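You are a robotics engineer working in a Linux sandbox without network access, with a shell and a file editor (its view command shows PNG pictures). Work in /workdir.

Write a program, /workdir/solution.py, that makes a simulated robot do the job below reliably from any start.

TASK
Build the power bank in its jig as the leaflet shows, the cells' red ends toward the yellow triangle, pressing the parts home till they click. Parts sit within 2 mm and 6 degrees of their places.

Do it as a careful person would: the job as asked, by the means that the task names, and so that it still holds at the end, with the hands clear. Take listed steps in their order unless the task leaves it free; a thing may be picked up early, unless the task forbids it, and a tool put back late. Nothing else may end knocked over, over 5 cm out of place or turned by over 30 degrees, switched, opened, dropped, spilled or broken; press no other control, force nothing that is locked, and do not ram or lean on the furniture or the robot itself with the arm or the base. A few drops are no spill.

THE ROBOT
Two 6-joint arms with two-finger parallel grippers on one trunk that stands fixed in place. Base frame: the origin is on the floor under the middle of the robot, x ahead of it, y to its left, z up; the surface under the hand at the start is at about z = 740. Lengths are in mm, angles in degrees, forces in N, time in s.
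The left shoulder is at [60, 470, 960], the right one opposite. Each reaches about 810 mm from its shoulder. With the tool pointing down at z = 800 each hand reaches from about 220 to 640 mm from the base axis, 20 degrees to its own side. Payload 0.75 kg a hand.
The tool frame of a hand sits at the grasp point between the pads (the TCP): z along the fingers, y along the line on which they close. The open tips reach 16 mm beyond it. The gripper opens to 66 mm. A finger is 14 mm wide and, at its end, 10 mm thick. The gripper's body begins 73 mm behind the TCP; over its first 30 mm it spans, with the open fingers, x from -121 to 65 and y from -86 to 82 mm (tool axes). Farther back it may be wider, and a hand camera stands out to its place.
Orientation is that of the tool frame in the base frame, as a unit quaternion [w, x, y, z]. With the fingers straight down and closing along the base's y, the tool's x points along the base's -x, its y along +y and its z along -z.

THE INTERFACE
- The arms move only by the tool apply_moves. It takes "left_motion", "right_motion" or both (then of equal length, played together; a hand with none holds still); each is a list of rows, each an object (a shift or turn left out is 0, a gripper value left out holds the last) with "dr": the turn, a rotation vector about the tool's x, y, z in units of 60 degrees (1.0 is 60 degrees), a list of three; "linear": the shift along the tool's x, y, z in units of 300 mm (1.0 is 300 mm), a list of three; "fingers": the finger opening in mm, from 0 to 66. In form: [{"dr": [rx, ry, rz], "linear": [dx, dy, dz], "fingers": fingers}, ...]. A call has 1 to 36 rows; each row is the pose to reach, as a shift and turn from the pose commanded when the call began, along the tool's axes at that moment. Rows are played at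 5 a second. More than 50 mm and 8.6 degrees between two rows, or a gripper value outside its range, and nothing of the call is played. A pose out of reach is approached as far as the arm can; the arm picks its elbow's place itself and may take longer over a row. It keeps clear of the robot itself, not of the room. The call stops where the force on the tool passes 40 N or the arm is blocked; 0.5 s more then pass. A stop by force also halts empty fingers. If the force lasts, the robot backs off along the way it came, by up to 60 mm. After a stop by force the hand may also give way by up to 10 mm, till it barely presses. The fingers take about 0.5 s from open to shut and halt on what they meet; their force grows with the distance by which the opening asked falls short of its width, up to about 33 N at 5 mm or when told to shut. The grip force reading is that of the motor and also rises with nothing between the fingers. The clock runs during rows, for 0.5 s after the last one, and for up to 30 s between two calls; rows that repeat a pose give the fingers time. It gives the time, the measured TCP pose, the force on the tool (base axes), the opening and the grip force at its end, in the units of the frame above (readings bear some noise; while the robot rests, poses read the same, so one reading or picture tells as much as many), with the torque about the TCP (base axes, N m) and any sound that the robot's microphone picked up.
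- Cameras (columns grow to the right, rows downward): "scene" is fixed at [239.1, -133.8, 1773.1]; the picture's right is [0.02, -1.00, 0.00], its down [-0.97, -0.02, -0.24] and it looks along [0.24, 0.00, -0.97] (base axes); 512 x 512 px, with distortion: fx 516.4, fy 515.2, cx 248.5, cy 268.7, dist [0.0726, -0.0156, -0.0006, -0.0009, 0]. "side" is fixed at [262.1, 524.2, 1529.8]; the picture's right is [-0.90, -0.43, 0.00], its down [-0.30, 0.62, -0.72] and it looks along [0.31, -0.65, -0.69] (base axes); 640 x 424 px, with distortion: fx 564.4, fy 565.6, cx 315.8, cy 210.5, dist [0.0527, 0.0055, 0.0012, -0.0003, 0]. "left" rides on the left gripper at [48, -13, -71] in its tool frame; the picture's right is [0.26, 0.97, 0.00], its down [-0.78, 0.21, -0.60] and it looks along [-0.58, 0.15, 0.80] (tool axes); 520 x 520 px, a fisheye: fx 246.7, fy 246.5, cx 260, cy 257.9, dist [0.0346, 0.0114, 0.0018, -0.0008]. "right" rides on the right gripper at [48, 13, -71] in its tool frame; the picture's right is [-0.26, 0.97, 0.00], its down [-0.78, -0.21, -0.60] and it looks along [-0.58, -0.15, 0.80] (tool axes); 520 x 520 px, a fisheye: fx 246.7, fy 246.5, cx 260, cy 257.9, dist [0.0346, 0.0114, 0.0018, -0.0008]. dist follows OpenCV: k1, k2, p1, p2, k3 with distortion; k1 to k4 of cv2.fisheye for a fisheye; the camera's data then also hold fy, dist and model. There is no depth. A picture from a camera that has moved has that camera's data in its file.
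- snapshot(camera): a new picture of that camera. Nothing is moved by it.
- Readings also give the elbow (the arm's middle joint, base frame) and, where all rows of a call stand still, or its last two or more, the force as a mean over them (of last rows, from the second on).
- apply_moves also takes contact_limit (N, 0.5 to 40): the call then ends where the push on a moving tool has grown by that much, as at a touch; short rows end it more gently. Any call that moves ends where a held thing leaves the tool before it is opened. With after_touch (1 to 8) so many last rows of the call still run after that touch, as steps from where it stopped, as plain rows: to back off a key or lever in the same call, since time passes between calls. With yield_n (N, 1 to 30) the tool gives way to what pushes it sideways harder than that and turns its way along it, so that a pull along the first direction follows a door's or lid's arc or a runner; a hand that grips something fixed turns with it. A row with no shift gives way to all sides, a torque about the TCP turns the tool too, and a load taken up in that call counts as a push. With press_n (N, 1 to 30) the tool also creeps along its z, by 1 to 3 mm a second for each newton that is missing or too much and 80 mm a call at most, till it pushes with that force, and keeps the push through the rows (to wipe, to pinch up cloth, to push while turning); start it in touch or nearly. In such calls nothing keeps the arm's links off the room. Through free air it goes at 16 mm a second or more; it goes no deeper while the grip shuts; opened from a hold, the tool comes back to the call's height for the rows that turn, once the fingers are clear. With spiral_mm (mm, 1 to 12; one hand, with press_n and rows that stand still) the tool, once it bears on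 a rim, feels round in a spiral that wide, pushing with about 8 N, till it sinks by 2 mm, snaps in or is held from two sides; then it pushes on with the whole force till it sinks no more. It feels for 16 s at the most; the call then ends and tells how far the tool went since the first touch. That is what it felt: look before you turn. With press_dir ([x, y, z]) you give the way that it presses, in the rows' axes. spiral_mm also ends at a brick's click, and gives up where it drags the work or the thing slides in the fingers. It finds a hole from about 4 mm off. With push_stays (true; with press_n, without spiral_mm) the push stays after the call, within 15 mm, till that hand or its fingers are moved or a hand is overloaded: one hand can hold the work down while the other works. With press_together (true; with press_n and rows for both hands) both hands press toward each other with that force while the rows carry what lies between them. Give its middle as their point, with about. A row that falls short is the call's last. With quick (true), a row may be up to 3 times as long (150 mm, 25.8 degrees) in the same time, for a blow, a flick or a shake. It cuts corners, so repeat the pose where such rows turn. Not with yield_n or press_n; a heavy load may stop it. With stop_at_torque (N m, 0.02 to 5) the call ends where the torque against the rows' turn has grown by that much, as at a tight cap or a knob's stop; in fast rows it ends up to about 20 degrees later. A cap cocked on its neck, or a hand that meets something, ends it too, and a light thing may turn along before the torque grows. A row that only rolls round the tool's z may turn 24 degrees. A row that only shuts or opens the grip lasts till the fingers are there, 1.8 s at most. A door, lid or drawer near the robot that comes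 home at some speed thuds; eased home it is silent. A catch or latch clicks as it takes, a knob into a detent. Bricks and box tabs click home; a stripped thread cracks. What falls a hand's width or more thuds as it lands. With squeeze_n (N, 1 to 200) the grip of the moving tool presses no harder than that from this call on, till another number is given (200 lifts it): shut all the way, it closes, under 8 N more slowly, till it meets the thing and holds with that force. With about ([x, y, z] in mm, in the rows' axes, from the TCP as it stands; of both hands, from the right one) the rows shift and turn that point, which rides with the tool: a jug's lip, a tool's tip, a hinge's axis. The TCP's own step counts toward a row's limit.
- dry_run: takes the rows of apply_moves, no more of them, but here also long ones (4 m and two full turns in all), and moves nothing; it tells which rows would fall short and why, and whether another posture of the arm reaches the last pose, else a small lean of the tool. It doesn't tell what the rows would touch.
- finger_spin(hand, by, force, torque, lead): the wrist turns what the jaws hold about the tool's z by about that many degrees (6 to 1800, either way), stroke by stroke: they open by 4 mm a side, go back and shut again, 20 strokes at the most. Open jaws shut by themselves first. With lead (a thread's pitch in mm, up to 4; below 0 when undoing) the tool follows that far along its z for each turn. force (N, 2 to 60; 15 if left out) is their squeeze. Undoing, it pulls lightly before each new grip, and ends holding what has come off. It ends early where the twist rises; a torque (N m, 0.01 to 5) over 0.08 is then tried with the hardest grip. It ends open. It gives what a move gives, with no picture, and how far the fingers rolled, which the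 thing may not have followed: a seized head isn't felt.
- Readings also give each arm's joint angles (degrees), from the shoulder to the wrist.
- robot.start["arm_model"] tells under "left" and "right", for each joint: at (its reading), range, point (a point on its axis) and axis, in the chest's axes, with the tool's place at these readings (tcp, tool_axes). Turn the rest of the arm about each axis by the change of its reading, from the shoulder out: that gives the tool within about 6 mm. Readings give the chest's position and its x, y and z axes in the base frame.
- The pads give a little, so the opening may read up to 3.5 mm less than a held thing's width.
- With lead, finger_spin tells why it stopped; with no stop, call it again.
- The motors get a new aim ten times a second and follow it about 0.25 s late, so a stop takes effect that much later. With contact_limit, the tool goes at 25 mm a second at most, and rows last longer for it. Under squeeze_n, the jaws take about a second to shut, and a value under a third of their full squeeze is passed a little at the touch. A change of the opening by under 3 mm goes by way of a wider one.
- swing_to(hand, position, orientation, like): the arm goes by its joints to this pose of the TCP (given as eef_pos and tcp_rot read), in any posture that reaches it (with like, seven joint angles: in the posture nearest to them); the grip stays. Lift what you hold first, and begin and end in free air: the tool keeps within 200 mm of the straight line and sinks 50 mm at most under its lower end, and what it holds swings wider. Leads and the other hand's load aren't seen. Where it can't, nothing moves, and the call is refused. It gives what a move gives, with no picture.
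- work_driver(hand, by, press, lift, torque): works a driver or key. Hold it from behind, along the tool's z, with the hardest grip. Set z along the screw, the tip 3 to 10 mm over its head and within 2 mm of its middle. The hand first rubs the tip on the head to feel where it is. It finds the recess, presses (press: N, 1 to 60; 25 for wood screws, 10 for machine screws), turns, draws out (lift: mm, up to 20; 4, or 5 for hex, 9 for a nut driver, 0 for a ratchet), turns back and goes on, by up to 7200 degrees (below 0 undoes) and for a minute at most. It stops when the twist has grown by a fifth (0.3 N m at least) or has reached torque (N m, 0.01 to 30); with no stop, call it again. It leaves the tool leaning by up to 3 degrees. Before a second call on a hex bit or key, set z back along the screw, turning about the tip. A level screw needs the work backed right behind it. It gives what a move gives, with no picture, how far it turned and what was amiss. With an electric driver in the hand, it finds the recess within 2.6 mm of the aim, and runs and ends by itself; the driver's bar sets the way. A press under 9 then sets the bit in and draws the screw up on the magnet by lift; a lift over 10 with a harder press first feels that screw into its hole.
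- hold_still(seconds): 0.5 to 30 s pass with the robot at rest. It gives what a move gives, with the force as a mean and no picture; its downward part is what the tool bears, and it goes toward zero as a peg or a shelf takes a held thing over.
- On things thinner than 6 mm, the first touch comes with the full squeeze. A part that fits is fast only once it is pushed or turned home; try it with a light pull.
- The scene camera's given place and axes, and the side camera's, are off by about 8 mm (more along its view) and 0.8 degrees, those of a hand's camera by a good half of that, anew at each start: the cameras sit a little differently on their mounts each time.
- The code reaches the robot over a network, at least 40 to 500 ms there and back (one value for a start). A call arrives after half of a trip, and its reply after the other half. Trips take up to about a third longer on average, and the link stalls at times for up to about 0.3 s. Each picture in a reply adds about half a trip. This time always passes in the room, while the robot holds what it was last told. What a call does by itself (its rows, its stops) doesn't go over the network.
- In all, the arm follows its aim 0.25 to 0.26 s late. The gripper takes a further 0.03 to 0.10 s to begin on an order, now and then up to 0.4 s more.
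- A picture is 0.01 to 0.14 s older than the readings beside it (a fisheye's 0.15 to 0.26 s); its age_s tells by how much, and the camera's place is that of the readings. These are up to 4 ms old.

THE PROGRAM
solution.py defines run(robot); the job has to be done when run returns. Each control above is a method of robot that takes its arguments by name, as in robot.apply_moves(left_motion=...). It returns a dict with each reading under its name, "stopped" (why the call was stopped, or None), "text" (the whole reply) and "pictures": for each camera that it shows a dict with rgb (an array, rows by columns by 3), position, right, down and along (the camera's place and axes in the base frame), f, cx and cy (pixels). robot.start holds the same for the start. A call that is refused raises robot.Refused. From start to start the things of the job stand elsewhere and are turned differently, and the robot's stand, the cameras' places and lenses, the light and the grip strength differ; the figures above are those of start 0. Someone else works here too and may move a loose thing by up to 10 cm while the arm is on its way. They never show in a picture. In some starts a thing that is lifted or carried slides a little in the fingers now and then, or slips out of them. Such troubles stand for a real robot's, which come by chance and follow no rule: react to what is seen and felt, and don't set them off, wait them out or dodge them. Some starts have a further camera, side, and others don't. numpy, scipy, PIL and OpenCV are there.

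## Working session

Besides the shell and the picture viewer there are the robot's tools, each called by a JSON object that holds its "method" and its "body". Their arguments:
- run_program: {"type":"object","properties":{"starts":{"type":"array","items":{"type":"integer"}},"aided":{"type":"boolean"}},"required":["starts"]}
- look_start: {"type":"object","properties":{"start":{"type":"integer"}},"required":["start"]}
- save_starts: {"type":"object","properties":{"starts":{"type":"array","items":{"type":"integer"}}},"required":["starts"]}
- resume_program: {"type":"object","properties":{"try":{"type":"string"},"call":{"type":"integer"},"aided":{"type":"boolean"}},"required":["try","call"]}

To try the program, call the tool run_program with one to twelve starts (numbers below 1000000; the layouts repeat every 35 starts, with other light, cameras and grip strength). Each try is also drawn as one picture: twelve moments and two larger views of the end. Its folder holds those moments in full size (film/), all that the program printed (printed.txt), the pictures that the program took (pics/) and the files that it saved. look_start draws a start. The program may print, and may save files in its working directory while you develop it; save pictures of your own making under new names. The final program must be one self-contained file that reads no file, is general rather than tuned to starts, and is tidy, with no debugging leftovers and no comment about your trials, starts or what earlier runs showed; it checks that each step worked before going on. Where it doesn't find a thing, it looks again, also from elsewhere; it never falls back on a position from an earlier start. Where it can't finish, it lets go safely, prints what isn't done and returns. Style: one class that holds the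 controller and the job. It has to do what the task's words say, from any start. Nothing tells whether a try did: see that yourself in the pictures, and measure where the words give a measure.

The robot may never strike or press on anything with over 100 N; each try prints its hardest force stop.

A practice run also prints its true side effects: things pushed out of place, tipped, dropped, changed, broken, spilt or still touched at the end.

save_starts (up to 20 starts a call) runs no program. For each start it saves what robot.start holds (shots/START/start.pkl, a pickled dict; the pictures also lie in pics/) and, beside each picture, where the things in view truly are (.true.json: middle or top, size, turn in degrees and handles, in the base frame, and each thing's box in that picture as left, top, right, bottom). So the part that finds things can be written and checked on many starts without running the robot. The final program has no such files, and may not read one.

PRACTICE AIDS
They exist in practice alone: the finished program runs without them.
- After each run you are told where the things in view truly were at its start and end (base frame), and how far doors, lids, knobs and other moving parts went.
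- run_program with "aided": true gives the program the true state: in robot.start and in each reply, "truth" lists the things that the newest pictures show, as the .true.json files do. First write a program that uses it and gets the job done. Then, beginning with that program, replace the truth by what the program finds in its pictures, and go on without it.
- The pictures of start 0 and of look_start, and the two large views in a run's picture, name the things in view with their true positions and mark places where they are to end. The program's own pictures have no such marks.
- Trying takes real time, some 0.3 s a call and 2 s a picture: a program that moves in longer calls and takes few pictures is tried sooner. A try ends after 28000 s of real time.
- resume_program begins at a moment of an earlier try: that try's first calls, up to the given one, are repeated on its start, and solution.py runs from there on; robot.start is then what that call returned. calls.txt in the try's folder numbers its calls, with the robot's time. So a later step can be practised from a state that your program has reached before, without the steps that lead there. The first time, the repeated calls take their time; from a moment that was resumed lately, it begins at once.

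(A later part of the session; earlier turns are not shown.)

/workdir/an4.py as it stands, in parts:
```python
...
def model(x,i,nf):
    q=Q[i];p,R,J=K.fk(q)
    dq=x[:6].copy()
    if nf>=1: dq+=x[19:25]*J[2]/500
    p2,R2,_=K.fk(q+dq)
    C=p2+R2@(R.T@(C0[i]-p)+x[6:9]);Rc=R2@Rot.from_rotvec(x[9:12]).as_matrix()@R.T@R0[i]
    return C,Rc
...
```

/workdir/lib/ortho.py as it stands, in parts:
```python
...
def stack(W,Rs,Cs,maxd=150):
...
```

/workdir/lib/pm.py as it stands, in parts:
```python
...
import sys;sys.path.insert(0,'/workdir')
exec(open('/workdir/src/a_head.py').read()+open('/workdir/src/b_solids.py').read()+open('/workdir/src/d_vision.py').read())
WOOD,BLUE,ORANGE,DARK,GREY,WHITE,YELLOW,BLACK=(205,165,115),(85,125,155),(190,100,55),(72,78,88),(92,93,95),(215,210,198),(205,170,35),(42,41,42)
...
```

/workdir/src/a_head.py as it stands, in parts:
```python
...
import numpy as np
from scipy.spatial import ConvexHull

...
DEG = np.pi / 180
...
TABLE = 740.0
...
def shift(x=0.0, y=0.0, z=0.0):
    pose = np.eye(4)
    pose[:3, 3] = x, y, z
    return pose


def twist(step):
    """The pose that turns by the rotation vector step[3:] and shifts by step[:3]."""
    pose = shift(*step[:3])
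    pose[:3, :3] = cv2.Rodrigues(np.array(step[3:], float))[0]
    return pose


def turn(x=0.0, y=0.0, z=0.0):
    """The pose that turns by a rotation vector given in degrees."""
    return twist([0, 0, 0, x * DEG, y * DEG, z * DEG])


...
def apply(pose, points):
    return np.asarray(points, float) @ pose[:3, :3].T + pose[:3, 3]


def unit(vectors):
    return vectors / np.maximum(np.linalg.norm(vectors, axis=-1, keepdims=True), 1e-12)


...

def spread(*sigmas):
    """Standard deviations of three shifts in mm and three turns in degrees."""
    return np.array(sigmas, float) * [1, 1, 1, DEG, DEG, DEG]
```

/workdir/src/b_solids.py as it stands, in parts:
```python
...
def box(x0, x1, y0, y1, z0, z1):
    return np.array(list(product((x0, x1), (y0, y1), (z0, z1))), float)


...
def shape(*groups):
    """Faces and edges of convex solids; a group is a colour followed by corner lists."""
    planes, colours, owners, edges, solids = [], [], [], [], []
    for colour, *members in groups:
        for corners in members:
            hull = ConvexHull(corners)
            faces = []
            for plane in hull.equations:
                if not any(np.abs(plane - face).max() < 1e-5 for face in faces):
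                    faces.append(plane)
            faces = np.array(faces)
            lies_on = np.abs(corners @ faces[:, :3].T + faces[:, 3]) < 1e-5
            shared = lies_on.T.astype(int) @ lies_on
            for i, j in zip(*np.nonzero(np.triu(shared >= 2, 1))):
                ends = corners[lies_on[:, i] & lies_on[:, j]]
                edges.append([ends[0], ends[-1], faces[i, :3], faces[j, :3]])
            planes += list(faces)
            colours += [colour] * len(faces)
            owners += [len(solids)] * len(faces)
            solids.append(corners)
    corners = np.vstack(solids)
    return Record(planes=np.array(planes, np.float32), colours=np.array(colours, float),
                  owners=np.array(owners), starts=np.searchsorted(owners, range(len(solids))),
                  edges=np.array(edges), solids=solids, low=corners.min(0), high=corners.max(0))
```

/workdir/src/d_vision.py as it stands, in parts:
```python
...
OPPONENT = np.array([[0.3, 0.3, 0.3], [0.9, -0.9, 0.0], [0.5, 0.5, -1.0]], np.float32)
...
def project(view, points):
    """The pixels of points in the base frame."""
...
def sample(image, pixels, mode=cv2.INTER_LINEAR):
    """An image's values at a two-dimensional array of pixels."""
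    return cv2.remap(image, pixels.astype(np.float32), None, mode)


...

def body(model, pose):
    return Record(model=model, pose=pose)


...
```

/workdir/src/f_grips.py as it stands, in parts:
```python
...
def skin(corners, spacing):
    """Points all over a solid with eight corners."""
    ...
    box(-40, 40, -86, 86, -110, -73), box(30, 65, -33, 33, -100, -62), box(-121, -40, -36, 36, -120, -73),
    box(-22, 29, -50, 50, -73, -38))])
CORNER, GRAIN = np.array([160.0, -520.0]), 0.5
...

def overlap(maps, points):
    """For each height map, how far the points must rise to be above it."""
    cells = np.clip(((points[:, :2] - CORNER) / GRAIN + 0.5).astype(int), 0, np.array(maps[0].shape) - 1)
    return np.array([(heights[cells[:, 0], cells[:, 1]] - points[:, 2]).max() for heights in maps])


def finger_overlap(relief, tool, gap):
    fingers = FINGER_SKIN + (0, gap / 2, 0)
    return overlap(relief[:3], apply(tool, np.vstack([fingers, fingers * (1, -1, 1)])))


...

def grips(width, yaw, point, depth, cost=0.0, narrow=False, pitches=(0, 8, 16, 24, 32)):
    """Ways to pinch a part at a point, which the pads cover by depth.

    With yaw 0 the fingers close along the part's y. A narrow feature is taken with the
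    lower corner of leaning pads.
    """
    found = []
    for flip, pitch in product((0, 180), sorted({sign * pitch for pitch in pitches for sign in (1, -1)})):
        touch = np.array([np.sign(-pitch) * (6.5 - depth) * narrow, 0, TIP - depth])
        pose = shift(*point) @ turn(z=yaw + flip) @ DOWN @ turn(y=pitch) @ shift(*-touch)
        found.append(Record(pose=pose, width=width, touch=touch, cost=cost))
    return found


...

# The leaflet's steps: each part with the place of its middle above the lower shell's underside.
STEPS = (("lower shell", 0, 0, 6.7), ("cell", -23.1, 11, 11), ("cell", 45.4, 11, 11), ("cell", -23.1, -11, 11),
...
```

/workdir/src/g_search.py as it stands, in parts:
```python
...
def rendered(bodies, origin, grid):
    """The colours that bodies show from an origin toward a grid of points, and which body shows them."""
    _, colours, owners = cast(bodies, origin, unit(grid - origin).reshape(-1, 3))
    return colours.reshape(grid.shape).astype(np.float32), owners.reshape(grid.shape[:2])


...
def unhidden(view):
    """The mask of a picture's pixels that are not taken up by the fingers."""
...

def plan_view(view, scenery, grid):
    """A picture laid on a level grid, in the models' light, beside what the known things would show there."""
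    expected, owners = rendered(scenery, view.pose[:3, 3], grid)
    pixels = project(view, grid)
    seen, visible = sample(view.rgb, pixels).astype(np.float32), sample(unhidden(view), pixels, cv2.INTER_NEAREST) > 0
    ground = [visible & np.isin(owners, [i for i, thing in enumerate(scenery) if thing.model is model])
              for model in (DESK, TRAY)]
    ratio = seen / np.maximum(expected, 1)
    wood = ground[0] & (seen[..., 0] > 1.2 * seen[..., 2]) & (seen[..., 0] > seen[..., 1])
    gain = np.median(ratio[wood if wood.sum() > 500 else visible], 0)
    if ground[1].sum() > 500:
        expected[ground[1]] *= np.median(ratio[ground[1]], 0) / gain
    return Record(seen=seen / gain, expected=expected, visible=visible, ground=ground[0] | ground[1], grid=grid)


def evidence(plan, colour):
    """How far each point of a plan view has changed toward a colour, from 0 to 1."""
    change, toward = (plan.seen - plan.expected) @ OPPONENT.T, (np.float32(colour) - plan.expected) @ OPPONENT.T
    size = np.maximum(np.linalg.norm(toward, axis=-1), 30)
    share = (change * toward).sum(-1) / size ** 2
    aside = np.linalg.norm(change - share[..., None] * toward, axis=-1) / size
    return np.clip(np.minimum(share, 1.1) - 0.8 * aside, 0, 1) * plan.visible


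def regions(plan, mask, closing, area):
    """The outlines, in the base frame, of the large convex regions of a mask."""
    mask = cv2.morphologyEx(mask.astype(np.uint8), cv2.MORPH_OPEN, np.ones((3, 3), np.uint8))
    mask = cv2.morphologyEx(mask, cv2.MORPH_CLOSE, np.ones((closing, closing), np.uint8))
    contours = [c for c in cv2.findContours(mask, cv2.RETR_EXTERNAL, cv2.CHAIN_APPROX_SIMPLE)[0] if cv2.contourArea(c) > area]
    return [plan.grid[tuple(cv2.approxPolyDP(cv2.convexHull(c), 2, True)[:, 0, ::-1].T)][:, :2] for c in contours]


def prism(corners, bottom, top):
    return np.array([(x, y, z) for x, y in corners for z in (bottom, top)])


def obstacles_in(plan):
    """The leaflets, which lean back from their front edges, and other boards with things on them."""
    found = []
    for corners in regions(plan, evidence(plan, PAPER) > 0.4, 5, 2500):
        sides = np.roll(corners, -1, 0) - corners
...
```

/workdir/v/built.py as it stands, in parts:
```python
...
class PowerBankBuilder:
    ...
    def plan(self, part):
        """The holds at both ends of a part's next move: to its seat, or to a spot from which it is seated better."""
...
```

View /workdir/v/a.png

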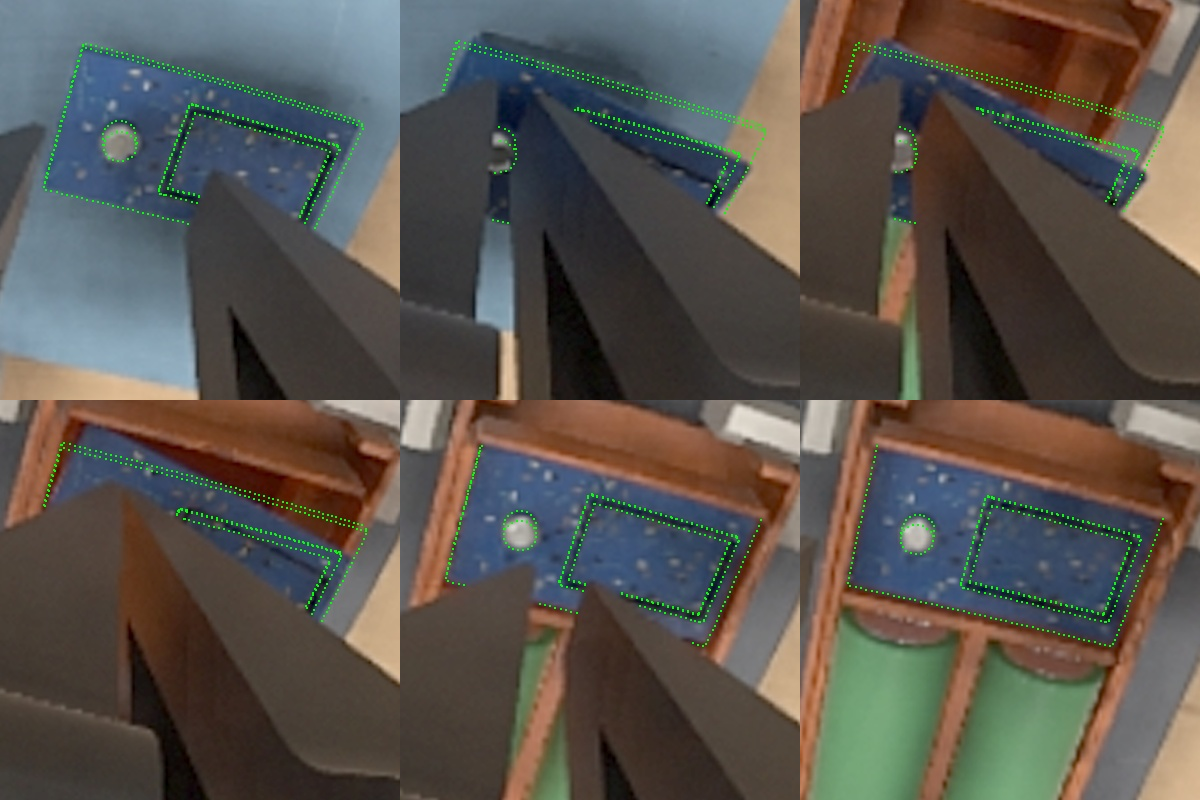

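```bash
cd /workdir && cp -r src src_old1 && python3 - <<'EOF'
import re
def sub(path, old, new, count=1):
    s=open(path).read(); assert old in s, (path, old[:60]); open(path,'w').write(s.replace(old,new,count))
sub('src/a_head.py','from scipy.spatial import ConvexHull','from scipy.optimize import linprog\nfrom scipy.spatial import ConvexHull')
sub('src/b_solids.py','''solids=solids, low=corners.min(0), high=corners.max(0))''','''solids=solids, low=corners.min(0), high=corners.max(0),
                  corners=box(*np.c_[corners.min(0), corners.max(0)].ravel()))''')
s=open('src/f_grips.py').read()
a=s.index('def overlap('); b=s.index('def finger_overlap')
s=s[:a]+'''def height_at(heights, points):
    cells = np.clip(((points[..., :2] - CORNER) / GRAIN + 0.5).astype(int), 0, np.array(heights.shape) - 1)
    return heights[cells[..., 0], cells[..., 1]]


def overlap(maps, points):
    """For each height map, how far the points must rise to be above it."""
    cells = np.clip(((points[:, :2] - CORNER) / GRAIN + 0.5).astype(int), 0, np.array(maps[0].shape) - 1)
    return np.array([(heights[cells[:, 0], cells[:, 1]] - points[:, 2]).max() for heights in maps])


'''+s[b:]
s=s.replace("box(-22, 29, -50, 50, -73, -38))])","box(-22, 29, -50, 50, -73, -38), box(-45, 45, -45, 45, -240, -120))])")
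a=s.index('def grips('); b=s.index("# The leaflet's steps")
s=s[:a]+'''def standing(model, pose, level):
    """A pose raised or lowered so that the model stands on a level."""
    return shift(z=level - apply(pose, model.corners)[:, 2].min()) @ pose


def leaning(model, pose, relief):
    """The pose in which a model comes to rest when it is lowered onto a relief."""
    points = apply(pose, skin(model.corners, 3))
    points = points[points[:, 2] < points[:, 2].min() + 1]
    levers = np.c_[np.ones(len(points)), points[:, :2] - pose[:2, 3]]
    rise, along, across = linprog([1, 0, 0], -levers, points[:, 2] - height_at(relief[0], points),
                                  bounds=[(None, None), (-0.5, 0.5), (-0.5, 0.5)]).x
    return shift(*pose[:3, 3]) @ twist([0, 0, rise, across, -along, 0]) @ shift(*-pose[:3, 3]) @ pose


def grips(width, yaw, point, depth, cost=0.0, corner=0, pitches=(0, 8, 16, 24, 32)):
    """Ways to pinch a part at a point, which the pads cover by depth.

    With yaw 0 the fingers close along the part's y. Leaning pads meet the point with
    their middle, or with their lower or upper corner if corner is 1 or -1.
    """
    found = []
    for flip, pitch in product((0, 180), sorted({sign * pitch for pitch in pitches for sign in (1, -1)})):
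        touch = np.array([np.sign(-pitch) * (6.5 - depth) * corner, 0, TIP - depth])
        pose = shift(*point) @ turn(z=yaw + flip) @ DOWN @ turn(y=pitch) @ shift(*-touch)
        found.append(Record(pose=pose, width=width, touch=touch, cost=cost))
    return found


def tilting_grips(width, height, depth, corner):
    """Grips that lean so far that they can stand a part up or lay it down, from its top or its bottom."""
    ways = grips(width, 0, (0, 0, height), depth, 4, corner, (40, 45, 50, 56))
    return ways + [Record(**dict(vars(way), pose=turn(x=180) @ way.pose)) for way in ways]


def long_grips(width, places, height, depth, scale):
    """Grips across a long part; those far from its middle cost more."""
    return [way for x in places for way in grips(width, 0, (x, 0, height), depth, (x / scale) ** 2)]


def kind(model, colour, ways, press, stances, twins=(np.eye(4),)):
    """A kind of part: its grips, where to press it, how it can lie, and the turns that leave it as it is."""
    return Record(model=model, colour=colour, grips=ways, press=press, stances=stances, twins=np.array(twins))


FLAT = (np.eye(4), turn(x=180))
ON_SIDE = (turn(y=90), turn(y=-90))
PANEL_GRIPS = grips(6, 90, (0, 0, 7), 2.2) + grips(38.7, 0, (0, 0, 6), 2.5, 3, 1) + tilting_grips(38.7, 6, 1.2, -1)
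KINDS = {
    "lower shell": kind(LOWER_SHELL, RUST, long_grips(47.8, (0, -25, -50), -1, 4, 25), None, FLAT),
    "cell": kind(CELL, GREEN, long_grips(18, (0, 10, -10, 20, -20), 0, 2.5, 12), (0, 0, 9), FLAT[:1],
                 [turn(x=roll) for roll in (0, 8, -8, 16, -16, 24, -24, 32, -32)]),
    "charge board": kind(CHARGE_BOARD, NAVY, grips(40, 0, (0, 0, -1.7), 0.9, 0, 1) + grips(22, 90, (0, 0, -1.7), 0.9, 1, 1),
                         (0, 5, -0.6), FLAT),
    "indicator": kind(INDICATOR, WHITE, grips(20, 0, (0, 0, 2), 2.2, 0, 1) + grips(12, 90, (0, 0, 2), 2.2, 0, 1)
                      + tilting_grips(20, 2.6, 1.2, 0), (0, 0, 4.8), FLAT + ON_SIDE),
    "button": kind(BUTTON, BLACK, grips(9, 0, (0, 0, 5), 2.2, 0, 1) + tilting_grips(9, 4, 2.2, -1), (0, 0, 7.5),
                   FLAT + ON_SIDE[:1], [turn(z=yaw) for yaw in range(0, 360, 30)]),
    "torch panel": kind(TORCH_PANEL, WHITE, PANEL_GRIPS, (0, 0, 9.3), FLAT[:1] + ON_SIDE, FLAT),
    "port panel": kind(PORT_PANEL, BLACK, PANEL_GRIPS, (0, 0, 9.3), FLAT + ON_SIDE),
    "upper shell": kind(UPPER_SHELL, ORANGE, long_grips(47.8, (0, -25, -50), 0.5, 3.5, 25), (0, 0, 5.4), FLAT),
    "window": kind(WINDOW, BLACK, grips(17, 90, (0, 0, 0.9), 1.3, 0, 1) + grips(25, 0, (0, 0, 0.9), 1.3, 0, 1),
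                   (0, 0, 1.5), FLAT)}

'''+s[b:]
open('src/f_grips.py','w').write(s)

s=open('src/g_search.py').read()
a=s.index('def plan_view(')
s=s[:a]+'''def plan_view(view, scenery, grid):
    """A picture laid on a level grid, in the models' light, beside what the known things would show there."""
    def showing(*models):
        return np.isin(owners, [index for index, thing in enumerate(scenery) if any(thing.model is m for m in models)])

    expected, owners = rendered(scenery, view.pose[:3, 3], grid)
    pixels = project(view, grid)
    seen = sample(view.rgb, pixels).astype(np.float32)
    visible = (sample(unhidden(view), pixels, cv2.INTER_NEAREST) > 0) & (owners >= 0)
    ratio, tray = seen / np.maximum(expected, 1), visible & showing(TRAY)
    wood = visible & showing(DESK) & (seen[..., 0] > 1.2 * seen[..., 2]) & (seen[..., 0] > seen[..., 1])
    gain = np.median(ratio[wood if wood.sum() > 500 else visible], 0) if visible.any() else np.ones(3, np.float32)
    if tray.sum() > 500:
        expected[tray] *= np.median(ratio[tray], 0) / gain
    barred = showing(*[thing.model for thing in scenery if thing.barred])
    return Record(seen=seen / gain, expected=expected, visible=visible & ~barred, ground=showing(DESK, TRAY), grid=grid,
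                  origin=view.pose[:3, 3])


def evidence(plan, colour):
    """How far each point of a plan view has changed toward a colour, from 0 to 1."""
    change, toward = (plan.seen - plan.expected) @ OPPONENT.T, (np.float32(colour) - plan.expected) @ OPPONENT.T
    size = np.maximum(np.linalg.norm(toward, axis=-1), 30)
    share = (change * toward).sum(-1) / size ** 2
    aside = np.linalg.norm(change - share[..., None] * toward, axis=-1) / size
    return np.clip(np.minimum(share, 1.1) - 0.8 * aside, 0, 1) * plan.visible


def regions(mask, closing, area):
    """The convex outlines of the large regions of a mask."""
    mask = cv2.morphologyEx(mask.astype(np.uint8), cv2.MORPH_OPEN, np.ones((3, 3), np.uint8))
    mask = cv2.morphologyEx(mask, cv2.MORPH_CLOSE, np.ones((closing, closing), np.uint8))
    contours = cv2.findContours(mask, cv2.RETR_EXTERNAL, cv2.CHAIN_APPROX_SIMPLE)[0]
    return [cv2.convexHull(contour) for contour in contours if cv2.contourArea(contour) > area]


def prism(corners, bottom, top):
    return np.array([(x, y, z) for x, y in corners for z in (bottom, top)])


def obstacles_in(plan):
    """The board of another job with its load, and the leaflets, which lean back from their front edges."""
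    def corners_of(contour):
        return plan.grid[tuple(cv2.approxPolyDP(contour, 2, True)[:, 0, ::-1].T)][:, :2]

    found, board = [], np.zeros(plan.ground.shape, np.uint8)
    bare = cv2.erode(plan.ground.astype(np.uint8), np.ones((7, 7), np.uint8)) > 0
    blue = regions((evidence(plan, BLUE) > 0.6) & (plan.seen[..., 2] > 1.15 * plan.seen[..., 0]) & bare, 9, 1200)
    if blue:
        rim = cv2.convexHull(np.vstack(blue))
        found.append(body(shape((BLUE, prism(corners_of(rim), TABLE, TABLE + 5))), np.eye(4)))
        for load in regions(cv2.erode(cv2.fillConvexPoly(board, rim, 1), np.ones((23, 23), np.uint8)), 1, 100):
            found.append(body(shape((GREY, prism(corners_of(load), TABLE, TABLE + 25))), np.eye(4), True))
    for contour in regions((evidence(plan, PAPER) > 0.4) & (board == 0) & bare, 5, 1200):
        corners = corners_of(contour)
        sides = np.roll(corners, -1, 0) - corners
        backs = unit(np.stack([-sides[:, 1], sides[:, 0]], 1))
        backs *= np.sign(((corners.mean(0) - corners) * backs).sum(1))[:, None]
        front = (np.linalg.norm(sides, axis=1) * backs[:, 0] ** 3).argmax()
        edge = np.array([corners[front], corners[front] + sides[front]])
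        solid = np.vstack([prism(edge, TABLE, TABLE + 2), prism(edge + 175 * backs[front], TABLE, TABLE + 245)])
        found.append(body(shape((PAPER, solid)), np.eye(4), True))
    return found


def candidates(plan, sort, count):
    """The likeliest places of a kind of part in a plan view, each turned along its longest side."""
    grain = np.linalg.norm(plan.grid[1, 0] - plan.grid[0, 0])
    signs = evidence(plan, sort.colour) * (0.5 + 0.5 * cv2.erode(plan.ground.astype(np.float32), np.ones((3, 3))))
    length, width = np.sort(sort.model.high[:2] - sort.model.low[:2])[::-1] / grain
    reach = int(length / 2 + 9 / grain)
    x, y = np.indices((2 * reach + 1,) * 2) - reach
    scores = []
    for yaw in np.arange(0, 180, 10) * DEG:
        along, across = np.abs(x * np.cos(yaw) + y * np.sin(yaw)), np.abs(y * np.cos(yaw) - x * np.sin(yaw))
        beyond = np.maximum(along - length / 2, across - width / 2) * grain
        inside, around = beyond < 0, (beyond > 2) & (beyond < 8)
        scores.append(cv2.filter2D(signs, -1, inside / inside.sum() - 0.6 * around / around.sum()))
    yaws = 10 * np.argmax(scores, 0) - 90 * (sort.model.high[1] > sort.model.high[0])
    scores, found = np.max(scores, 0), []
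    for _ in range(count):
        cell = np.unravel_index(scores.argmax(), scores.shape)
        if scores[cell] > 0.1:
            found.append(Record(pose=shift(*plan.grid[cell]) @ turn(z=yaws[cell]), score=scores[cell]))
        scores[np.linalg.norm(plan.grid - plan.grid[cell], axis=-1) < max(length * grain * 0.6, 14)] = 0
    return found


def placings(plan, sort, margin):
    """The poses on a plan view's level in which a kind of part best explains its colours.

    They are sought up to margin cells from the middle of the view.
    """
    seen, ground = plan.seen @ OPPONENT.T, plan.expected @ OPPONENT.T
    unexplained = np.minimum(((seen - ground) ** 2).sum(-1), ((np.float32(sort.colour) @ OPPONENT.T - ground) ** 2).sum(-1))
    visible = plan.visible.astype(np.float32)
    layers = np.dstack([seen, unexplained - (seen ** 2).sum(-1)]).astype(np.float32) * visible[..., None]
    patch, middle, found = plan.grid[margin:-margin, margin:-margin], plan.grid.mean((0, 1)), []
    for stance in sort.stances:
        scores, poses = [], []
        for yaw in range(0, 360, 10):
            pose = standing(sort.model, shift(*middle) @ turn(z=yaw) @ stance, middle[2])
            colours, owners = rendered([body(sort.model, pose)], plan.origin, patch)
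            tones = colours @ OPPONENT.T
            match = (cv2.matchTemplate(layers, np.dstack([2 * tones, owners >= 0]).astype(np.float32), cv2.TM_CCORR)
                     - cv2.matchTemplate(visible, (tones ** 2).sum(-1), cv2.TM_CCORR))
            cell = np.unravel_index(match.argmax(), match.shape)
            scores.append(match[cell])
            poses.append(shift(*(plan.grid[cell] - patch[0, 0])) @ pose)
        before, after = np.roll(scores, 1), np.roll(scores, -1)
        peaks = np.flatnonzero((scores >= before) & (scores >= after))
        for index in sorted(peaks, key=lambda peak: -scores[peak])[:2]:
            yaw = 5 * (after - before)[index] / max(2 * scores[index] - (before + after)[index], 1e-6)
            found.append((scores[index], spun(poses[index], yaw)))
    best = max(score for score, _ in found)
    return [pose for score, pose in found if score >= best - 0.6 * abs(best)]
'''+'\n\n'
open('src/g_search.py','w').write(s)
sub('src/d_vision.py','''def body(model, pose):
    return Record(model=model, pose=pose)''','''def body(model, pose, barred=False):
    """A model in a pose; no part is sought on a barred body."""
    return Record(model=model, pose=pose, barred=barred)''')
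sub('src/a_head.py','''def spread(''','''def spun(pose, yaw):
    """A pose turned about the vertical through its origin by yaw degrees."""
    return shift(*pose[:3, 3]) @ turn(z=yaw) @ shift(*-pose[:3, 3]) @ pose


def spread(''')
EOF
tail -c 300 src/f_grips.py; tail -c 200 src/h_control.py | cat -A | tail -3; tail -c 200 src/i_sight.py | cat -A | tail -3
```

```text
 19.4

# Where the parts board has stands for parts.
STANDS = {"lower shell": (-52, 108), "upper shell": (-52, 28), "charge board": (100, 108), "indicator": (100, 50),
          "window": (100, -40)}


def stand_of(name):
    return shift(*STANDS[name], CRADLES.high[2] - KINDS[name].model.low[2])


        arm.lead = np.zeros(6)$
        self.play(arm, [self.aim(arm, arm.joints)])$
$
                    (4, 3, 2), rigid=True)$
        view.pose = inverse(found.motion) @ view.pose$
        return found.score$
```

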